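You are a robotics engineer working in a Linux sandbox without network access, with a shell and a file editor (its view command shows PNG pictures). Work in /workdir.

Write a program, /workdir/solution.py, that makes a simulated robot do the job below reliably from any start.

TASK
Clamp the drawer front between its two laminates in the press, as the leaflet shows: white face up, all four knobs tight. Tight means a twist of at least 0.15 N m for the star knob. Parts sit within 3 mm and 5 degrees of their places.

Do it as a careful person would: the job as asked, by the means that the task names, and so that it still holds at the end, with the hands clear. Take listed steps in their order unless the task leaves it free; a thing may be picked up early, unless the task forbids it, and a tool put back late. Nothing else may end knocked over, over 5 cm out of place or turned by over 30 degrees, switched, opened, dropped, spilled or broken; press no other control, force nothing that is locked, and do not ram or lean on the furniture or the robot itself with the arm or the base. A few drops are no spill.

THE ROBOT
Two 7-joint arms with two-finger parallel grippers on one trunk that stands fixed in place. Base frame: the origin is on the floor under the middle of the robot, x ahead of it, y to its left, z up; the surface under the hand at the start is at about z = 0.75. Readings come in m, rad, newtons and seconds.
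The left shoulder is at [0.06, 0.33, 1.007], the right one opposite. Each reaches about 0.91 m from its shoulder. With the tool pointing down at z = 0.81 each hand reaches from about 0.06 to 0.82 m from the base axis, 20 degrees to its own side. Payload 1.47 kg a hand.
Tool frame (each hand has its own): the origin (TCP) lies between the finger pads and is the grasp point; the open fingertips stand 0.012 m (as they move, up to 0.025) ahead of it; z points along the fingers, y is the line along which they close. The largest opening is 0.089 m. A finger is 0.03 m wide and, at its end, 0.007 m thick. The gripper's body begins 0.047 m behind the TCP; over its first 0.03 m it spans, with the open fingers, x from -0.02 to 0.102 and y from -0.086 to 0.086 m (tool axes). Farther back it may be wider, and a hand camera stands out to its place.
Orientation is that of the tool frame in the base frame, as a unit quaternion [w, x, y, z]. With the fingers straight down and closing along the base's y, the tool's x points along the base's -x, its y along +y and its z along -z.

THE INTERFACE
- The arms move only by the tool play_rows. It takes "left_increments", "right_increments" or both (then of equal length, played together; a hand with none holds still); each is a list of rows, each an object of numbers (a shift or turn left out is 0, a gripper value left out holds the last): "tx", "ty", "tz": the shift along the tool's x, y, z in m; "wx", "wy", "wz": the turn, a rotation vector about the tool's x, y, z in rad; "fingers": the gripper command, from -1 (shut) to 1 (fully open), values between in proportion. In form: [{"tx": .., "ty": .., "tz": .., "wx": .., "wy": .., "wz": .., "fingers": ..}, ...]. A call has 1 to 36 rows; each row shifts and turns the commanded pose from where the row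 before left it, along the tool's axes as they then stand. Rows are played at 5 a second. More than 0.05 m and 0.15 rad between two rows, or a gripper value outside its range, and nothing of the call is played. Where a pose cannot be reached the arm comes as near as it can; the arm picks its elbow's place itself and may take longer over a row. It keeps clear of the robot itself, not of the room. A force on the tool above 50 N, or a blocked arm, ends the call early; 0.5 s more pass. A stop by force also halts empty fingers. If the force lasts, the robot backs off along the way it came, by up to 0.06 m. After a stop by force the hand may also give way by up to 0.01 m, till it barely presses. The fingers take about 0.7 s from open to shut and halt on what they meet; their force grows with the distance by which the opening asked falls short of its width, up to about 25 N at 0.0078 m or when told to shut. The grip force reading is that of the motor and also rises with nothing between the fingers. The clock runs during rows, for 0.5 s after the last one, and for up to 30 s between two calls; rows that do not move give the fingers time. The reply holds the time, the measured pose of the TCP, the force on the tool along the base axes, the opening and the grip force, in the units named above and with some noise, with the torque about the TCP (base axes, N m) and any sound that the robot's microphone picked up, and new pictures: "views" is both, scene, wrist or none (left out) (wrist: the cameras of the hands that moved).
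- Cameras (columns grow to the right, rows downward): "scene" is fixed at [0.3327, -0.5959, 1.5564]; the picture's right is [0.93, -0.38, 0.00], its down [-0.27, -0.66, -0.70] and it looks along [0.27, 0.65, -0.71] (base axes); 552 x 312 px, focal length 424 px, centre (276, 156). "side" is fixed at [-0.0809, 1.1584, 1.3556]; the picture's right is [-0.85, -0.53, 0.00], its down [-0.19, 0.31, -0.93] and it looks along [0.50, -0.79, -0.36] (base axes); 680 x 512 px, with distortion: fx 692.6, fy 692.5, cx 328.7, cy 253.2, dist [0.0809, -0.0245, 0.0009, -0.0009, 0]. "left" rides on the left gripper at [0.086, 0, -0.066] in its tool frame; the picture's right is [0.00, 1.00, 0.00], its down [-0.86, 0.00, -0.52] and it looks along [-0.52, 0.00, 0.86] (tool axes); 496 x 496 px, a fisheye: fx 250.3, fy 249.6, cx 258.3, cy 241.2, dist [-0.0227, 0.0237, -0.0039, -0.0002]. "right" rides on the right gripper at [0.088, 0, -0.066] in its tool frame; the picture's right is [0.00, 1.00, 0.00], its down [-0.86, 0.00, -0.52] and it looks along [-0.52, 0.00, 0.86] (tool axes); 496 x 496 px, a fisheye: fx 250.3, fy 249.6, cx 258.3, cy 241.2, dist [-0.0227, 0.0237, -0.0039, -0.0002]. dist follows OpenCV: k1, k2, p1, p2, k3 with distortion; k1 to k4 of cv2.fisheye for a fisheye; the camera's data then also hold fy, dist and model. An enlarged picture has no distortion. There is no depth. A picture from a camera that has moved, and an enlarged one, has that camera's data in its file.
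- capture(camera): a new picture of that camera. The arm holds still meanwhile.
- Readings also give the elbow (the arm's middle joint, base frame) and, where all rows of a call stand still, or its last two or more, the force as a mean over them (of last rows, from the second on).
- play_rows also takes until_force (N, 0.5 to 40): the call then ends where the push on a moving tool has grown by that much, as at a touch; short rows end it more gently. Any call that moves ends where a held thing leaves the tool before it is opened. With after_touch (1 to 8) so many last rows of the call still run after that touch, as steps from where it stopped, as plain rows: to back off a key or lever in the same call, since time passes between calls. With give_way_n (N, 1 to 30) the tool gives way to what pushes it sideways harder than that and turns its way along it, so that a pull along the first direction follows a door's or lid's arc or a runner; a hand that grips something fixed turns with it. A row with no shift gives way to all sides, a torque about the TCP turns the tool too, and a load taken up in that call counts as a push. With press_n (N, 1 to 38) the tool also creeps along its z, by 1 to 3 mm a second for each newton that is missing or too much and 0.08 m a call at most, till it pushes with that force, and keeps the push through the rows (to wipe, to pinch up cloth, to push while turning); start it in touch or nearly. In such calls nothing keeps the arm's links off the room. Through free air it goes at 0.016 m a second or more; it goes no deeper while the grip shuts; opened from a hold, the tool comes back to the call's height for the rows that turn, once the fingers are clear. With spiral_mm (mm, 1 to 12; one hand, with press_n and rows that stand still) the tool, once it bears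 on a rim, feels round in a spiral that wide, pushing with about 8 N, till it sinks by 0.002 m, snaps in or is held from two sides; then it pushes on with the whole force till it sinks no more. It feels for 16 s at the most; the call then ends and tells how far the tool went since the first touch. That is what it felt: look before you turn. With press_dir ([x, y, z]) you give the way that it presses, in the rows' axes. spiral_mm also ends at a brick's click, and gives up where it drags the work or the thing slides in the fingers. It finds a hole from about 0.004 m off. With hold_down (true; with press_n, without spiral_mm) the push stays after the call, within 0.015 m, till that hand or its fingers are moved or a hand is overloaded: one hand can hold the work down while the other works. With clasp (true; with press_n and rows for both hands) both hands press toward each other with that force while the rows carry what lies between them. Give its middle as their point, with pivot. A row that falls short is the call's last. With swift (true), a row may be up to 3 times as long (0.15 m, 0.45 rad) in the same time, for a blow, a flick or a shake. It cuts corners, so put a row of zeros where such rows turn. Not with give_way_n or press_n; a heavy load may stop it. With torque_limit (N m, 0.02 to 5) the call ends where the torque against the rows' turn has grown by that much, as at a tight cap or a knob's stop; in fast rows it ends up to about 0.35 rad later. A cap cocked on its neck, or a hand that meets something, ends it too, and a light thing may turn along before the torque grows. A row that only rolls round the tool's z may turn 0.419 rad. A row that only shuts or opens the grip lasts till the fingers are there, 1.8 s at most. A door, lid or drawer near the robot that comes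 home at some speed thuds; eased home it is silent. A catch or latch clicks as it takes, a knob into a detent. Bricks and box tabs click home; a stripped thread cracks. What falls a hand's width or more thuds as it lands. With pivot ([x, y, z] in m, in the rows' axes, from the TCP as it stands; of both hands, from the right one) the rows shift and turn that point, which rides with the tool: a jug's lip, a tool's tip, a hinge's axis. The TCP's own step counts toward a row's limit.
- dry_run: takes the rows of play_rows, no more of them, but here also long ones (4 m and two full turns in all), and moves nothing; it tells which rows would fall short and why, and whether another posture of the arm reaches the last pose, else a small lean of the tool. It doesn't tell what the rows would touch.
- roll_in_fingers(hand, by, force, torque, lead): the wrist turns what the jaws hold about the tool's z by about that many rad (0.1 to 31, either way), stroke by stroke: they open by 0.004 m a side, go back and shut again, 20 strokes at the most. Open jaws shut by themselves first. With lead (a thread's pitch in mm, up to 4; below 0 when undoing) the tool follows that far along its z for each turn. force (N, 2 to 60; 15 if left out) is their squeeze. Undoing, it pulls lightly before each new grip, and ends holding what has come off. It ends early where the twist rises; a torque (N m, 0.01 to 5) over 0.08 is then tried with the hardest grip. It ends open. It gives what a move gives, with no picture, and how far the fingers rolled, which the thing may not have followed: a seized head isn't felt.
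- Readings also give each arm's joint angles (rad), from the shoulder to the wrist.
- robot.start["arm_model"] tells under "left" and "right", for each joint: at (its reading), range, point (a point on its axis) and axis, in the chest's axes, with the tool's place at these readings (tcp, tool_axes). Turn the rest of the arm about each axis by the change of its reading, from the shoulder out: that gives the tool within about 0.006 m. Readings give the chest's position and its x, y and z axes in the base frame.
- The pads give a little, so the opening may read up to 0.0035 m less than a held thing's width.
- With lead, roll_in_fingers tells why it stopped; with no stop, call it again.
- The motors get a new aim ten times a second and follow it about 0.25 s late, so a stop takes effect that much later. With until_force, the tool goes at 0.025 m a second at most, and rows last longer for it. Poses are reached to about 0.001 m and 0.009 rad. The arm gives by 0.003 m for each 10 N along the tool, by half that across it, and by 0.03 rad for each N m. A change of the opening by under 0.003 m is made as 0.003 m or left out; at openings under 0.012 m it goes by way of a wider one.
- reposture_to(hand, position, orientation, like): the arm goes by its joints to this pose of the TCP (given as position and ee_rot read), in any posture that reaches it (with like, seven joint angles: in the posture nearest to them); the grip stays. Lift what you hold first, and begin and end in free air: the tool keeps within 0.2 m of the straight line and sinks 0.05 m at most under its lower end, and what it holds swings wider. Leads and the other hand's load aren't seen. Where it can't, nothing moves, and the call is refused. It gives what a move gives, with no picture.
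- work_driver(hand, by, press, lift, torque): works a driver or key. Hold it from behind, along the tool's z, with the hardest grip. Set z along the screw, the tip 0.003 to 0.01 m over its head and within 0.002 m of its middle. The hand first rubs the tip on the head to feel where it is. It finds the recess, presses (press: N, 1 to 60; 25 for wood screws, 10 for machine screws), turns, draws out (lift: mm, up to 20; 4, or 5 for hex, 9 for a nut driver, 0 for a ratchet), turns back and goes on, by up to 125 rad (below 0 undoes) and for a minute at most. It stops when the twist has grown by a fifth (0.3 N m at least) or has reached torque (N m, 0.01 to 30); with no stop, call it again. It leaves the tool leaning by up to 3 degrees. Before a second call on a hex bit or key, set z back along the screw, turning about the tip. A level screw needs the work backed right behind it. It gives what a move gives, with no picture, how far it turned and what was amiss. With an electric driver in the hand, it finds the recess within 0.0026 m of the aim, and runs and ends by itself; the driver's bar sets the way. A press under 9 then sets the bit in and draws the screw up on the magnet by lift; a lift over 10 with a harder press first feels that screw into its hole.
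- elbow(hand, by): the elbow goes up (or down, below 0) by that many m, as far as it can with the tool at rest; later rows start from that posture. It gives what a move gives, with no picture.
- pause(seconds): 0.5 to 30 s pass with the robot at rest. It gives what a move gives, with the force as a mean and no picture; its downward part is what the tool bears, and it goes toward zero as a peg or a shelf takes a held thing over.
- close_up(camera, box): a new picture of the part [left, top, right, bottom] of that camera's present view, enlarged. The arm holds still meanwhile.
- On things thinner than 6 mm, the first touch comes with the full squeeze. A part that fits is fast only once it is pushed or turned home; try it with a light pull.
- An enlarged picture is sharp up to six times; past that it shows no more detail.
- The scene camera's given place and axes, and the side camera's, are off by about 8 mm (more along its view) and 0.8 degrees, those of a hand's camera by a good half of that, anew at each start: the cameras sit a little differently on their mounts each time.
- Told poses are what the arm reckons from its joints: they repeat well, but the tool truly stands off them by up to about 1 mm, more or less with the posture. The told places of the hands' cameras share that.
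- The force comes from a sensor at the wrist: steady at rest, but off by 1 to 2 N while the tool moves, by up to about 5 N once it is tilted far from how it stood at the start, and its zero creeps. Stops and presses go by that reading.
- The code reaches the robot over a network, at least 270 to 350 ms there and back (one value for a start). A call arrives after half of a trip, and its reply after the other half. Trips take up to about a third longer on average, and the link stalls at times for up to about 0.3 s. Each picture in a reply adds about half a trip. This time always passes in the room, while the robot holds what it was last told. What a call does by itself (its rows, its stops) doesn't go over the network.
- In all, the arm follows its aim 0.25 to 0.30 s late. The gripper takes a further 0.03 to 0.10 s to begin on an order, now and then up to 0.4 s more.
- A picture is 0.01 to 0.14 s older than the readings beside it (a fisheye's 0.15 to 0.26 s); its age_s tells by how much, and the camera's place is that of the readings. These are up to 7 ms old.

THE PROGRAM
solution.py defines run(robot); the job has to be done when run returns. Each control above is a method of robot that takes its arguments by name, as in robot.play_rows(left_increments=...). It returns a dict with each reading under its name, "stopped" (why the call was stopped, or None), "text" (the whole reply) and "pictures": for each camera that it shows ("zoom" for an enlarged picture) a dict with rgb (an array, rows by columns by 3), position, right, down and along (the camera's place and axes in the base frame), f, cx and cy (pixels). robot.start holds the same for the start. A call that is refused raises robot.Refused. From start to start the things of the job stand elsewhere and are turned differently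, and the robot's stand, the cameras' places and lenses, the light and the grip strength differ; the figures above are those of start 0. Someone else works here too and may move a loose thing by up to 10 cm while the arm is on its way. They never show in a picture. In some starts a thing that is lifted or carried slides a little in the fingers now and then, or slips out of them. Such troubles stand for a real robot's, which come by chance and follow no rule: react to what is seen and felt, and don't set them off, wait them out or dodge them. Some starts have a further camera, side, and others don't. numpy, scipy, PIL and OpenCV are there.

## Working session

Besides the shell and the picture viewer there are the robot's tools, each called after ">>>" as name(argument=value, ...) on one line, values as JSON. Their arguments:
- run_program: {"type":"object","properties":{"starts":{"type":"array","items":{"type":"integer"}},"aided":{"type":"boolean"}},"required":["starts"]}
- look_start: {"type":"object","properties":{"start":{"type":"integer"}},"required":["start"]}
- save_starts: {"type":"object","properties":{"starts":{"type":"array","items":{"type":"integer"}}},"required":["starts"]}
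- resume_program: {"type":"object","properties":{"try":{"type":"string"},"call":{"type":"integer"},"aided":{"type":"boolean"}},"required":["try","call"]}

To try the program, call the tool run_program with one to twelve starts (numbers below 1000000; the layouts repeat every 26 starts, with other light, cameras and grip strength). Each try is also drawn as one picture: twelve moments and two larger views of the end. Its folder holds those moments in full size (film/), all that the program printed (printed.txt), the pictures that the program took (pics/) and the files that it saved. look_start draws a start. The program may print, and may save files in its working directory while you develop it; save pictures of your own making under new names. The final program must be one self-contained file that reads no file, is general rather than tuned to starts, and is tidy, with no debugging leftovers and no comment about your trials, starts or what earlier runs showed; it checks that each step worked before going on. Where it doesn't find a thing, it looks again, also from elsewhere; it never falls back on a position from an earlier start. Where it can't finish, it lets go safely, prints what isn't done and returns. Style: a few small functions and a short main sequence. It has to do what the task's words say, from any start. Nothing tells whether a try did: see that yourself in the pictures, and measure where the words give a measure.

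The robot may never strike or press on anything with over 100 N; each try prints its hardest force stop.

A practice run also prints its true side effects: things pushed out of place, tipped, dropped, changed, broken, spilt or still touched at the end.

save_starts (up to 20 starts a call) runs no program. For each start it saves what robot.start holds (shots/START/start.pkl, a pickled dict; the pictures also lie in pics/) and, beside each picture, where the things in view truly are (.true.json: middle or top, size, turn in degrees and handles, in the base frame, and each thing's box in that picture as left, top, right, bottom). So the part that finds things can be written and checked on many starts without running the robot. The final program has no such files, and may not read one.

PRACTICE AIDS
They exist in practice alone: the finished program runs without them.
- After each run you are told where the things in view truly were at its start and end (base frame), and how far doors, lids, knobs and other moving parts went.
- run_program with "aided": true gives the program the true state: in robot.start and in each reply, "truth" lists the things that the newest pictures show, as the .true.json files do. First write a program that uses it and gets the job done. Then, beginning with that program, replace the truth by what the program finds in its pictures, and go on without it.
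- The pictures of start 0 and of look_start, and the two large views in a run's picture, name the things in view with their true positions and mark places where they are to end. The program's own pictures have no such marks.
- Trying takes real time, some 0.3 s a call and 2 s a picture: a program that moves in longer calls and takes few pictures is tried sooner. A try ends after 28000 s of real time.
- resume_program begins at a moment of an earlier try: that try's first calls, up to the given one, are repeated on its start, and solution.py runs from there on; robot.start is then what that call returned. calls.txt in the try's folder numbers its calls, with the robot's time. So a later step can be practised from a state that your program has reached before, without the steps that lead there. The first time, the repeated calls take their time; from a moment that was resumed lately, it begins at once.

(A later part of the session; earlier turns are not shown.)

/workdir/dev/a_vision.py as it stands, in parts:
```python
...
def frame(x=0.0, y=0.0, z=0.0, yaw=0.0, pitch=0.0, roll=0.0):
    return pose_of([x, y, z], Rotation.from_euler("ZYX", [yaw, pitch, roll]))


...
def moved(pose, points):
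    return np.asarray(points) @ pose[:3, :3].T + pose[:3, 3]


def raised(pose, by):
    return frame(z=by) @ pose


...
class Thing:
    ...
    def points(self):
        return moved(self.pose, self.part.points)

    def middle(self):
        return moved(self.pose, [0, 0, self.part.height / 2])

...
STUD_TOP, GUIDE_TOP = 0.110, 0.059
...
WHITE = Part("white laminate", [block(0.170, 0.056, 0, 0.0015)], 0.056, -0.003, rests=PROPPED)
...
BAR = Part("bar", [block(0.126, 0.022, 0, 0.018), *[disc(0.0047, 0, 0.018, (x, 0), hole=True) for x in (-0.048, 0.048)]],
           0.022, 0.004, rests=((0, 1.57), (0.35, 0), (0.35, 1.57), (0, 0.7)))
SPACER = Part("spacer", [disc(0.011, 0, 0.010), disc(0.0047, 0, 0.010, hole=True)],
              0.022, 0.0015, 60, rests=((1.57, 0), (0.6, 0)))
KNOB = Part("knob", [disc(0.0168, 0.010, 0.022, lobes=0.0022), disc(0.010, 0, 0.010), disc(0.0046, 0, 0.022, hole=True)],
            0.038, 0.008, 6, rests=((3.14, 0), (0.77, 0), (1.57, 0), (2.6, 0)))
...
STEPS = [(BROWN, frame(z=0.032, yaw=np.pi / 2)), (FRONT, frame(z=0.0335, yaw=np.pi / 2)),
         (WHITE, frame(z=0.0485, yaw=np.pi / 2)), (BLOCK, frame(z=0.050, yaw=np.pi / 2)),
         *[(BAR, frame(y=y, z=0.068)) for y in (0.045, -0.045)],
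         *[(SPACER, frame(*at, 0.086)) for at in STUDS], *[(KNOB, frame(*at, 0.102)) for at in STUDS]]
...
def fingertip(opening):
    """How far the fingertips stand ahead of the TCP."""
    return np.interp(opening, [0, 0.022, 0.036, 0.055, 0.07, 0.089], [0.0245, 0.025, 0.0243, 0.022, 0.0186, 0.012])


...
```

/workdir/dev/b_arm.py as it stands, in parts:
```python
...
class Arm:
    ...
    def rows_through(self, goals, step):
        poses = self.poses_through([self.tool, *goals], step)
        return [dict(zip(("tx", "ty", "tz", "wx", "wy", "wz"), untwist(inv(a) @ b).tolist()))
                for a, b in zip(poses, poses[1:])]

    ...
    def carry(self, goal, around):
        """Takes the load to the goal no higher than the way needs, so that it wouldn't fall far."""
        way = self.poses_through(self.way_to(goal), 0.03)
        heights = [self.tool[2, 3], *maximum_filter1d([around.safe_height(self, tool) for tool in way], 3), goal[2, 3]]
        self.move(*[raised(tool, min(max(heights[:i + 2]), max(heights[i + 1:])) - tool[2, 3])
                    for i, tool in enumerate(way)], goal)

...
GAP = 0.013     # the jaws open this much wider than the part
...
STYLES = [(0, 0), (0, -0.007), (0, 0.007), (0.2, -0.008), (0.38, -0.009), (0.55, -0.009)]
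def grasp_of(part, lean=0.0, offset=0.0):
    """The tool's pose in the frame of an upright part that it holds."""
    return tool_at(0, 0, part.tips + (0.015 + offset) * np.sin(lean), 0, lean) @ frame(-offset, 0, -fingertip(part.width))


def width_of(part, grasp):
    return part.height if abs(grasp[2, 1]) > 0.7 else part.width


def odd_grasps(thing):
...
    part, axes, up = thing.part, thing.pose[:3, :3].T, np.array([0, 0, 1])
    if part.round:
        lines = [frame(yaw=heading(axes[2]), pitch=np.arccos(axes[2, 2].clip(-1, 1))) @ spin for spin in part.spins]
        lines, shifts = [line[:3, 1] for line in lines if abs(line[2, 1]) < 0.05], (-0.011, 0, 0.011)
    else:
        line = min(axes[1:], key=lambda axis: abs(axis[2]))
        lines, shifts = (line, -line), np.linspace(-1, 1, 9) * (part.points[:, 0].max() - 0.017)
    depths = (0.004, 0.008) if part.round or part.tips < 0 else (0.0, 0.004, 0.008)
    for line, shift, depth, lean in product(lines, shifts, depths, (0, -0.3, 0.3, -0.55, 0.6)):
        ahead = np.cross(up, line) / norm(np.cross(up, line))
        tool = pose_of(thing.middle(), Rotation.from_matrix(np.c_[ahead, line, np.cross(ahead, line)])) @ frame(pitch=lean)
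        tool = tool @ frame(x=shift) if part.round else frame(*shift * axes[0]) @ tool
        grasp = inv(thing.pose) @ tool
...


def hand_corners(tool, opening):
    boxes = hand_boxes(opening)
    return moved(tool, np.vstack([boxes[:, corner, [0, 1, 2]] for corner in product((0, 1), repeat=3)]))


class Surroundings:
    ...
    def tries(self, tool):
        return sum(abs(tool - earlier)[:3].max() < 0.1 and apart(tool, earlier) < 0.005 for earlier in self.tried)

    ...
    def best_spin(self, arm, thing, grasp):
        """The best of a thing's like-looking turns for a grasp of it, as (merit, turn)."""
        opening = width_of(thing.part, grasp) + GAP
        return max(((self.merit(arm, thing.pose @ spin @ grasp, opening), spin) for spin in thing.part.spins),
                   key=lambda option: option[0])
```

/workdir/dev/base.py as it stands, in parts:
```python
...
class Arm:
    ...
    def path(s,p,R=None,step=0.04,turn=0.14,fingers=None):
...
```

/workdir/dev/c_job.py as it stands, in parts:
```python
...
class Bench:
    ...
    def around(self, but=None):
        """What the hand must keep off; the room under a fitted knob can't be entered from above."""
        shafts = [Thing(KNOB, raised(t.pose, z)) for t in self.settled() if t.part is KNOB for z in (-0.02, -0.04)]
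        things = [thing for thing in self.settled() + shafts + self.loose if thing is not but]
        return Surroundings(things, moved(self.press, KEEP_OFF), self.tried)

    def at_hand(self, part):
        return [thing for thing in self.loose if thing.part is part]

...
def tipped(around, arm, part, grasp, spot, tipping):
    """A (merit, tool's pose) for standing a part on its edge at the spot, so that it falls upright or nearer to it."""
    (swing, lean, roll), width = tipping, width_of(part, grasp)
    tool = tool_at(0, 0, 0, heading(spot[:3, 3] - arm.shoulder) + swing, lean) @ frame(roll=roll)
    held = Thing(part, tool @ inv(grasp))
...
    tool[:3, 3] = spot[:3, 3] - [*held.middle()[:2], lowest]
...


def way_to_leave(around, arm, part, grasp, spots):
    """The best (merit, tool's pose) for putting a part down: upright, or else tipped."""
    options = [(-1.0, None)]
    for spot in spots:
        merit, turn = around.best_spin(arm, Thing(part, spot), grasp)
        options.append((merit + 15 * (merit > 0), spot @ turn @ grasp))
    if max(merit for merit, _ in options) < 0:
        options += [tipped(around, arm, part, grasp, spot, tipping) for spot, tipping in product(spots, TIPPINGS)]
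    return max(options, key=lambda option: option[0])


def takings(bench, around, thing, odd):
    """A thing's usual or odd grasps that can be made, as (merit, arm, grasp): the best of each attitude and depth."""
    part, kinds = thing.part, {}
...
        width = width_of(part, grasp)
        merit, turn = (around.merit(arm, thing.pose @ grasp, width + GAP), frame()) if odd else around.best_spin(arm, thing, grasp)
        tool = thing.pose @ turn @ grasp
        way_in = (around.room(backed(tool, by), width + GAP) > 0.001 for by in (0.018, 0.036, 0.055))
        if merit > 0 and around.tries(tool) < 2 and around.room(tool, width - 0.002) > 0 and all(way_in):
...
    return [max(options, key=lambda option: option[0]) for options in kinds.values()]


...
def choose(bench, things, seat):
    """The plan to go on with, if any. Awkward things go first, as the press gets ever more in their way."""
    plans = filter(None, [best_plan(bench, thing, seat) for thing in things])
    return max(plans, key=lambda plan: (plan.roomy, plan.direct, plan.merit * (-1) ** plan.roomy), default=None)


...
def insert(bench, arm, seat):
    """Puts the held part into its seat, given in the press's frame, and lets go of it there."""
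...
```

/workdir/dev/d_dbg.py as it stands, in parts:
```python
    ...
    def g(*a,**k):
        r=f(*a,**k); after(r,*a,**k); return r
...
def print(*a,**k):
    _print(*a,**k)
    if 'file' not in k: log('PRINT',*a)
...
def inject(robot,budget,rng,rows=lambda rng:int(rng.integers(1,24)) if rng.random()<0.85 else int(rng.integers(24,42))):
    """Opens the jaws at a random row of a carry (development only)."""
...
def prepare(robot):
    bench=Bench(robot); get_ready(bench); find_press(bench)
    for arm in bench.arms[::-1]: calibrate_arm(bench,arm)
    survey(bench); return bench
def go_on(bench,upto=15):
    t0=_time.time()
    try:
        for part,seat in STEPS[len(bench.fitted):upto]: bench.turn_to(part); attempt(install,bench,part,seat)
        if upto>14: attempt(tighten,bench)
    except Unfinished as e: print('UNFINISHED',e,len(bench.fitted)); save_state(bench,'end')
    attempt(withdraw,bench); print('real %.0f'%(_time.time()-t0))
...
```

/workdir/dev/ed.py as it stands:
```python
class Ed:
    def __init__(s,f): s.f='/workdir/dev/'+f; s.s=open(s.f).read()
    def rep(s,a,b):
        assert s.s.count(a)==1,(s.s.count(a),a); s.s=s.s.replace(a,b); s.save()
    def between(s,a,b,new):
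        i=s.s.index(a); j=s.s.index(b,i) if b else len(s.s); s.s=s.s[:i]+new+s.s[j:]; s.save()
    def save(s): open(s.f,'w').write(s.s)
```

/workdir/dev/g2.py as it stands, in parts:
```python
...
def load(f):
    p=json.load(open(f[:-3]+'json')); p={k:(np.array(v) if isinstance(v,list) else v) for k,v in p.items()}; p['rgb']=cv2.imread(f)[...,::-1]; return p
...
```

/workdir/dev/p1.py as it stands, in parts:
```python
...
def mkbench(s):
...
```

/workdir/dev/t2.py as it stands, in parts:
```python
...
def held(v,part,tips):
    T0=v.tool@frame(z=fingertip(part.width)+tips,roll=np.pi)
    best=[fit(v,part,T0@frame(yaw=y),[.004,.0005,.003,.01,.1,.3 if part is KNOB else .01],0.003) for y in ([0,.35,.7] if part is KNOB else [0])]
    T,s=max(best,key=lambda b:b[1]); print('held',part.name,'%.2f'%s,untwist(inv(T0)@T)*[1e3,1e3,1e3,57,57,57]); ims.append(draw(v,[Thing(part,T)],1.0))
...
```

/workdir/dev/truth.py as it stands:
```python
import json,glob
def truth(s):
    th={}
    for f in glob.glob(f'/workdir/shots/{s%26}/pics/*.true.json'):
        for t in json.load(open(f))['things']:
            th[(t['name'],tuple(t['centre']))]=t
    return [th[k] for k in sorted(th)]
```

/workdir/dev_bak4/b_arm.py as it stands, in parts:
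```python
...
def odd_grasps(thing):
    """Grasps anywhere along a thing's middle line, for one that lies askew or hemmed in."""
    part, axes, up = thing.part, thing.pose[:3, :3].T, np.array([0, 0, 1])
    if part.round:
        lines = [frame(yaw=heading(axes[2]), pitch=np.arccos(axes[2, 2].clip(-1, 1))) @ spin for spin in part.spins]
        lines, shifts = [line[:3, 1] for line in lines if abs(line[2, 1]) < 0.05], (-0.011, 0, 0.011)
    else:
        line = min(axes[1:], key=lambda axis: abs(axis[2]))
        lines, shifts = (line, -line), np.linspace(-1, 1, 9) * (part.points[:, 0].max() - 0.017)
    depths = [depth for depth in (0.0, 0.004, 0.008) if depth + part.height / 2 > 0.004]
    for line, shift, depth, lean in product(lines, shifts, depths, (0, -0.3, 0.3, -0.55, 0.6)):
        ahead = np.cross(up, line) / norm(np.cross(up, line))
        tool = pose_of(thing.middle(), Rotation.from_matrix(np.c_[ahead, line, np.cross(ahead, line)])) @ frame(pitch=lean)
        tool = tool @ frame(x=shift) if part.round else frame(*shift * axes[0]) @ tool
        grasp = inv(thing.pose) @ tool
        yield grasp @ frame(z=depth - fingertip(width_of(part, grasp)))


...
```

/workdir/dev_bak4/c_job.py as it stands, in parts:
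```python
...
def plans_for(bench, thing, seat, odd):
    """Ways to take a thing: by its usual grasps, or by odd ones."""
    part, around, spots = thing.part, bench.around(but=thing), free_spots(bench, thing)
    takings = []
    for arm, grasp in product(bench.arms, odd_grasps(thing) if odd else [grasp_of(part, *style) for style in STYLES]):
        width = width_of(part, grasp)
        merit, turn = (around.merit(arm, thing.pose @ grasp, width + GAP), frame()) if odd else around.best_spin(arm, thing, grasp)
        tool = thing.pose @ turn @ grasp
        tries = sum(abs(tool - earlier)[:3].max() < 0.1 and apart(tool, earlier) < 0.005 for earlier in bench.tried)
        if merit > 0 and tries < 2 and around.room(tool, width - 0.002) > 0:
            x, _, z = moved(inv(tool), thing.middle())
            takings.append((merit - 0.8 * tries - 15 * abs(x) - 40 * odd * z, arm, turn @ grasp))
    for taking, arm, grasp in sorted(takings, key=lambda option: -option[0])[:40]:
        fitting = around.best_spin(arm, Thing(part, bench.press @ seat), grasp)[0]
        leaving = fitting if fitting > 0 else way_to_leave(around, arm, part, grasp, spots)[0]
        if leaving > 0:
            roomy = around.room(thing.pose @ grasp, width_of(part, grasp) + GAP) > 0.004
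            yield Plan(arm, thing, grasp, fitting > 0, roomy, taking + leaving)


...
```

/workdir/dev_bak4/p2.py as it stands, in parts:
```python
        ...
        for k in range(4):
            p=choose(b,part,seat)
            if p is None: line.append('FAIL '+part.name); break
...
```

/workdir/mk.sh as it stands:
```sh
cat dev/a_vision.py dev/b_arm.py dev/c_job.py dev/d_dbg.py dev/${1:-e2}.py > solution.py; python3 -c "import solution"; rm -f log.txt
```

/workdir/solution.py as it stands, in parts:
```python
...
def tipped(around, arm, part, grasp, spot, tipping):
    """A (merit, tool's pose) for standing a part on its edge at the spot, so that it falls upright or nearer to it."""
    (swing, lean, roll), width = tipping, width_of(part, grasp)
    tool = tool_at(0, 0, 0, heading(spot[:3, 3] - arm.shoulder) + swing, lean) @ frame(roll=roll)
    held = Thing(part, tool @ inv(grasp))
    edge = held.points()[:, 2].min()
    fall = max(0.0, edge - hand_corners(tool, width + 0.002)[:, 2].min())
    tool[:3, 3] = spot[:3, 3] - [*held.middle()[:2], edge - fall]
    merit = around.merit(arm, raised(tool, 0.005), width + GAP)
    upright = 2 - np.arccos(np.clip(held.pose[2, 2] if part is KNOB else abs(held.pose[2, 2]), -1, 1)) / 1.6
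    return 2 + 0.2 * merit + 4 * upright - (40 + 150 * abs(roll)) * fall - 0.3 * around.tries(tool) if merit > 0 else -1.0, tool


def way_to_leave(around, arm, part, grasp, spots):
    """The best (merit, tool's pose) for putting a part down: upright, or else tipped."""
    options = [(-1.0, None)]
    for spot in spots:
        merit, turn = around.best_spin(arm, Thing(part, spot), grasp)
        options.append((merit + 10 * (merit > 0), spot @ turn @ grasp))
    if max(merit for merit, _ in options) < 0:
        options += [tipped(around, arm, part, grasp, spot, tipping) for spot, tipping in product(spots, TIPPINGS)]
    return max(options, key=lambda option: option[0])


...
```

```bash
cd /workdir && python3 - <<'E'
import sys; sys.path.insert(0,'dev')
from ed import Ed
b=Ed('b_arm.py')
b.rep('''    """Grasps anywhere along a thing's middle line, for one that lies askew or hemmed in."""''','''    """Grasps along the middle line of a thing that lies askew or hemmed in, and how far the fingertips pass that line."""''')
b.rep('yield grasp @ frame(z=depth - fingertip(width_of(part, grasp)))','yield grasp @ frame(z=depth - fingertip(width_of(part, grasp))), depth')
c=Ed('c_job.py')
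c.between('    edge = held.points()[:, 2].min()','def way_to_leave(','''    lowest = np.vstack([held.points(), hand_corners(tool, width + 0.002)])[:, 2].min()
    tool[:3, 3] = spot[:3, 3] - [*held.middle()[:2], lowest]
    merit, fall = around.merit(arm, raised(tool, 0.005), width + GAP), held.middle()[2] - lowest
    askew = np.arccos(np.clip(held.pose[2, 2] if part is KNOB else abs(held.pose[2, 2]), -1, 1))
    if merit < 0:
        return -1.0, tool
    return 15 + 0.2 * merit - 2.5 * askew - (40 + 100 * abs(roll)) * fall - 0.3 * around.tries(tool), tool


''')
c.rep('merit + 10 * (merit > 0)','merit + 15 * (merit > 0)')
c.rep('''    for arm, grasp in product(bench.arms, odd_grasps(thing) if odd else [grasp_of(part, *style) for style in STYLES]):
''','''    grasps = odd_grasps(thing) if odd else [(grasp_of(part, *style), 0.0) for style in STYLES]
    for arm, (grasp, depth) in product(bench.arms, grasps):
''')
c.between('            x, _, z = moved(inv(tool), thing.middle())','    return [max(options, key=lambda option: option[0]) for options in kinds','''            off = moved(inv(tool), thing.middle())[0]
            kind = arm, depth, *grasp[2, :3].round(1), round(off / 0.007) * (part.round or not odd)
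            merit += 40 * depth - 15 * abs(off) - 0.8 * around.tries(tool)
            kinds.setdefault(kind, []).append((merit, arm, turn @ grasp))
''')
E
sed -i 's/p=choose(b,part,seat)/p=choose(b,b.at_hand(part),seat)/' dev/p2.py
(OMP_NUM_THREADS=1 python3 dev/q3.py > /tmp/q3.txt &) ; OMP_NUM_THREADS=1 python3 dev/p2.py 0 1 2 3 4 5 6 7 8 9 10 11 12 13 14 15 16 17 18 19 20 21 22 23 24 25 | cut -c1-220; cat /tmp/q3.txt
```

```text
0 broL draL whiL redL barR/11 barR spaR spaR spaL/11 spaL knoL/11 knoL/11 knoL knoL 16s
1 broL draL whiL redR barR barR spaR/21 spaR spaR/11 spaR knoL/11 knoL/11 knoR/11 knoL 11s
2 broL draL whiL redL barR/11 barR spaR/21 spaR spaR/21 spaR/11 knoL knoL/11 knoL knoL 13s
3 broL draL whiL redL barL/11(4.5) barR spaR/11 spaR spaR/21 spaR/11 knoL/11 knoL/11 knoL knoL 16s
4 broL draL whiL redR barR/11 barR spaR spaR spaR/11 spaR knoL/11 knoL/11 knoR/11 knoL 12s
5 broL draL whiL redL barR/21 barR spaR spaR spaR/21 spaR/11 knoL knoL/11 knoL knoL 14s
6 broL draL whiL redL barR/11 barR spaR/11 spaRs11 spaR/21 EDGERs-11>41 spaL knoL/21 knoL/11 knoL knoL 14s
7 broL draL whiL redL barR/11 barR spaR/21 spaR spaR/21 spaL knoL/11 knoL/11 knoL knoL 15s
8 broL draL whiL redL barR/11 barR spaR spaR EDGERs-10>41 spaL EDGERs-10>40 spaL knoL/11 knoL/11 knoL knoL 24s
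9 broL draL whiL redL barR/21 barR spaR spaR spaR/21 spaR/11 knoL/11 knoL/11 knoL knoL 14s
10 broL draL whiL redL barL barL spaR/21 spaR/11 spaL/21 spaLs11 knoL/11 knoL knoL knoL 21s
11 broL draL whiL redL barL barR/21 spaR/21 spaR/21 spaL/21 spaL/11 knoL/11 knoL knoL knoL 16s
12 broL draL whiL redL barL/21 barL spaR/21 spaR/21 spaL/21 spaL knoL/11 knoL knoL knoL 17s
13 broL draL whiL redL barR/11 barR spaR/11 spaR spaR/21 spaR/11 knoL/11 knoL/11 knoL knoL 13s
14 broL draL whiL redR barR barR spaR/11 spaR spaR/11 spaR knoR/11 knoL/11 knoL/11 knoR/11 9s
15 broL draL whiL redL barR/11 barR spaR/11 spaR spaR/21 spaR/11 knoL/11 knoL/11 knoL knoL 15s
16 broL draL whiL redL barR/11 barR spaR/11 spaR spaR/21 spaR/11 knoL/11 knoL/11 knoL knoL 14s
17 broL draL whiL redR barR barR spaR/11 spaR spaR/11 EDGER(2.4)s11>40 spaR knoR/11 knoL/11 knoL/11 knoR/11 10s
18 broL draL whiL redL barR/31 barLs46 spaR/11 spaR spaL/21 spaL/11 knoL/11 knoL/11 knoL knoL 21s
19 broL draL whiL redL barR/11 barR spaR/21 spaR/11 spaR/21 spaL knoL/11 knoL/11 knoL knoL 13s
20 broL draL whiL redL barR/21 barR spaR spaR spaL/21 spaR/11 knoL/11 knoL/11 knoL knoL 16s
21 broL draL whiL redL barR/34 barL spaR/11 spaR spaL/11 EDGERs-10>41 spaL knoL knoL/11 knoL knoL 18s
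22 broL draL whiL redL barL/21 barL spaR/31(4.1) spaR/21 spaR/31 spaL knoL/21 knoL/11 knoL knoL 16s
23 broL draL whiL redR(4.2) barR barR spaR/11 spaR spaR/11 spaR knoL/11 knoL/11 knoR/11 knoL 12s
24 broL draL whiL redL barL barR/31 spaR/21 spaR/11 spaL/21 spaL knoL/11 knoL knoL knoL 18s
25 broL draL whiL redL barR/31 barR spaR/11 spaR spaR/21 spaL knoL/11 knoL/11 knoL knoL 17s
knob left pick (0.6166 0.2130 0.8641 y-90.1 p31.5 r-180.0) sw -1.4 mid [0.   0.   0.02]
     leave (0.4109 0.0731 0.7818 y51.7 p-48.7 r180.0) sw 1.5 tilt 100 fall 0.0 False True 3s
none
knob left pick (0.4204 0.1545 0.7781 y-90.1 p31.5 r-180.0) sw -1.1 mid [0.   0.   0.02]
     leave (0.4109 0.0731 0.7818 y51.7 p-48.7 r180.0) sw 1.5 tilt 100 fall 0.0 False True 11s
knob left pick (0.4310 0.1813 0.7827 y57.2 p31.5 r180.0) sw 1.4 mid [ 0.    -0.     0.016]
     leave (0.4128 0.0755 0.7770 y51.7 p-48.7 r180.0) sw 1.5 tilt 10 fall 3.8 False True 7s
knob left pick (0.4083 0.1385 0.7809 y-114.7 p33.2 r180.0) sw -1.5 mid [-0.009  0.     0.023] True True 0s
knob left pick (0.4316 0.2449 0.7851 y179.9 p0.0 r-180.0) sw -2.9 mid [0.    0.    0.016]
     leave (0.4272 0.0802 0.7804 y-34.2 p31.5 r180.0) sw 0.0 tilt 58 fall -0.0 False True 3s
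knob left pick (0.4006 0.2458 0.7823 y-2.5 p-34.4 r180.0) sw 0.2 mid [-0.     0.     0.016]
     leave (0.4272 0.0802 0.7781 y-34.2 p31.5 r180.0) sw 0.0 tilt 24 fall 0.3 False True 3s
knob left pick (0.6160 0.0630 0.8641 y-90.1 p31.5 r-180.0) sw -1.1 mid [0.   0.   0.02]
     leave (0.4079 -0.0745 0.7818 y38.3 p-48.7 r180.0) sw 1.5 tilt 100 fall 0.0 False True 4s
none
knob right pick (0.4199 0.0254 0.7781 y89.9 p31.5 r180.0) sw 0.8 mid [-0.    0.    0.02]
     leave (0.4074 0.1827 0.7818 y-31.5 p-48.7 r180.0) sw -1.5 tilt 100 fall 0.0 False True 12s
knob right pick (0.4304 0.0312 0.7827 y57.2 p31.5 r180.0) sw 0.2 mid [ 0.    -0.     0.016]
     leave (0.4100 0.1812 0.7770 y-31.5 p-48.7 r180.0) sw -1.5 tilt 10 fall 3.8 False True 9s
knob left pick (0.4078 -0.0116 0.7809 y-114.7 p33.2 r180.0) sw -1.2 mid [-0.009  0.     0.023] True True 0s
knob right pick (0.4311 0.0949 0.7851 y179.9 p0.0 r-180.0) sw 2.3 mid [0.    0.    0.016]
     leave (0.4153 -0.0580 0.7804 y122.3 p31.5 r180.0) sw 1.5 tilt 58 fall 0.0 False True 4s
knob left pick (0.4000 0.0957 0.7823 y-2.5 p-34.4 r180.0) sw 0.6 mid [-0.     0.     0.016]
     leave (0.4175 0.1669 0.7781 y-109.2 p31.5 r-180.0) sw -1.5 tilt 24 fall 0.3 False True 4s
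bar right pick (0.5972 -0.1641 0.8039 y17.1 p0.0 r180.0) sw -0.0 mid [0.    0.    0.025]
     leave (0.4044 0.1862 0.7796 y54.5 p0.0 r128.4) sw -0.0 tilt 38 fall 0.2 False True 1s
spacer right pick (0.6042 -0.1525 0.7952 y17.1 p17.2 r180.0) sw -0.0 mid [-0.     0.     0.017]
     leave (0.4093 0.1815 0.7777 y-31.5 p-48.7 r180.0) sw -1.5 tilt 24 fall 7.4 False True 3s
```

```bash
cd /workdir && cat > dev/q4.py <<'E'
from p1 import *
import time
b=mkbench(int(sys.argv[1]))
for part,seat in STEPS:
    p=choose(b,b.at_hand(part),seat); arm=p.arm; b.loose.remove(p.thing)
    arm.tool=p.thing.pose@p.grasp; arm.load=Thing(part,inv(p.grasp)); arm.opening=part.width; arm.reply={arm.side+'_joint angles':[0,.5,0,2,0,1,0]}
    got=[]; arm.move=lambda *g:got.extend(g)
    s=seat@b.around().best_spin(arm,Thing(part,b.press@seat),p.grasp)[1]; t0=time.time()
    arm.carry(raised(b.press@s@p.grasp,STUD_TOP+(0.028 if part.round else 0.018)-seat[2,3]),b.around())
    print(part.name,len(arm.rows_through(got,0.045)),'%.1fs'%(time.time()-t0),' '.join('%d,%d:%d'%tuple((inv(b.press)@g@arm.load.pose)[:3,3]*1e3) for g in got))
    b.fitted.append(Thing(part,seat))
E
OMP_NUM_THREADS=1 python3 dev/q4.py 0
```

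```text
brown laminate 15 0.2s 10,160:75 9,146:87 8,133:87 7,120:129 6,106:129 5,93:129 5,80:129 4,66:135 3,53:135 2,39:135 1,26:135 0,13:135 0,0:129 0,0:127
drawer front 15 0.3s 10,246:30 9,225:30 8,205:30 7,184:66 6,164:84 5,143:132 5,122:132 4,102:132 3,82:132 2,61:132 1,40:132 0,20:132 0,0:132 0,0:127
white laminate 16 0.3s 10,332:33 9,304:33 8,276:33 7,249:33 6,221:33 5,193:81 5,166:129 4,138:129 3,110:129 2,83:135 1,55:135 0,27:135 0,0:135 0,0:127
red block 15 0.3s 10,-160:72 9,-146:84 8,-133:120 7,-120:132 6,-106:132 5,-93:132 5,-80:132 4,-66:132 3,-53:132 2,-40:132 1,-26:132 0,-13:132 0,0:132 0,0:127
bar 17 0.4s 146,-343:30 135,-315:30 124,-287:36 114,-260:42 103,-232:42 93,-204:42 82,-177:42 72,-149:60 61,-121:108 51,-94:132 41,-66:132 30,-38:132 20,-10:132 10,17:132 0,45:132 0,45:128
bar 10 0.3s 35,-229:30 30,-202:30 25,-176:30 20,-150:78 15,-123:90 10,-97:126 5,-71:132 0,-45:132 0,-45:128
spacer 15 0.4s 105,-285:29 93,-257:29 80,-229:29 67,-202:29 54,-174:29 42,-147:84 29,-119:102 16,-92:108 3,-64:126 -9,-37:126 -22,-9:132 -35,17:132 -47,44:132 -47,44:137
spacer 15 0.3s -25,-346:29 -27,-318:29 -29,-291:29 -31,-263:29 -33,-236:29 -35,-209:29 -37,-181:29 -39,-154:78 -41,-127:90 -43,-99:132 -45,-72:132 -48,-45:132 -48,-45:137
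spacer 15 0.4s 10,-284:30 13,-256:30 16,-229:30 19,-201:30 22,-174:30 25,-146:84 28,-119:102 32,-92:132 35,-64:132 38,-37:132 41,-9:132 44,17:132 48,45:132 48,45:138
spacer 13 0.4s -110,-293:29 -95,-268:29 -79,-243:29 -63,-218:29 -47,-193:29 -31,-168:29 -15,-144:84 0,-119:102 16,-94:132 32,-69:132 48,-45:132 48,-45:137
knob 11 0.4s 129,-105:30 107,-86:114 85,-67:132 63,-48:132 40,-29:132 18,-11:132 -3,7:132 -25,26:132 -48,45:132 -48,45:138
knob 10 0.3s 129,-35:84 100,-36:132 70,-38:132 40,-39:132 11,-41:132 -18,-43:132 -48,-45:132 -48,-45:138
knob 21 1.4s 130,35:35 125,34:78 121,34:90 116,33:96 111,33:96 107,33:102 102,33:108 97,34:114 93,34:120 88,35:126 84,35:126 79,36:126 75,37:126 71,38:132 66,39:132 62,40:132 58,41:132 55,42:132 51,43:132 48,44:132 48,44:137
knob 9 0.5s 130,105:78 116,80:138 102,55:144 88,30:144 75,5:144 61,-20:137 48,-45:137 48,-45:137
```

```bash
cd /workdir && cat > dev/e9.py <<'E'
def run(robot):
    rng=np.random.default_rng(int(robot.start['pictures']['left']['rgb'].sum())+1)
    bench=prepare(robot)
    inject(robot,{WHITE:1,BAR:1,SPACER:2,KNOB:2},rng)
    go_on(bench,14)
E
sh mk.sh e9; rm -rf dev_bak4; cp -r dev dev_bak4
```

```text
(no output)
```

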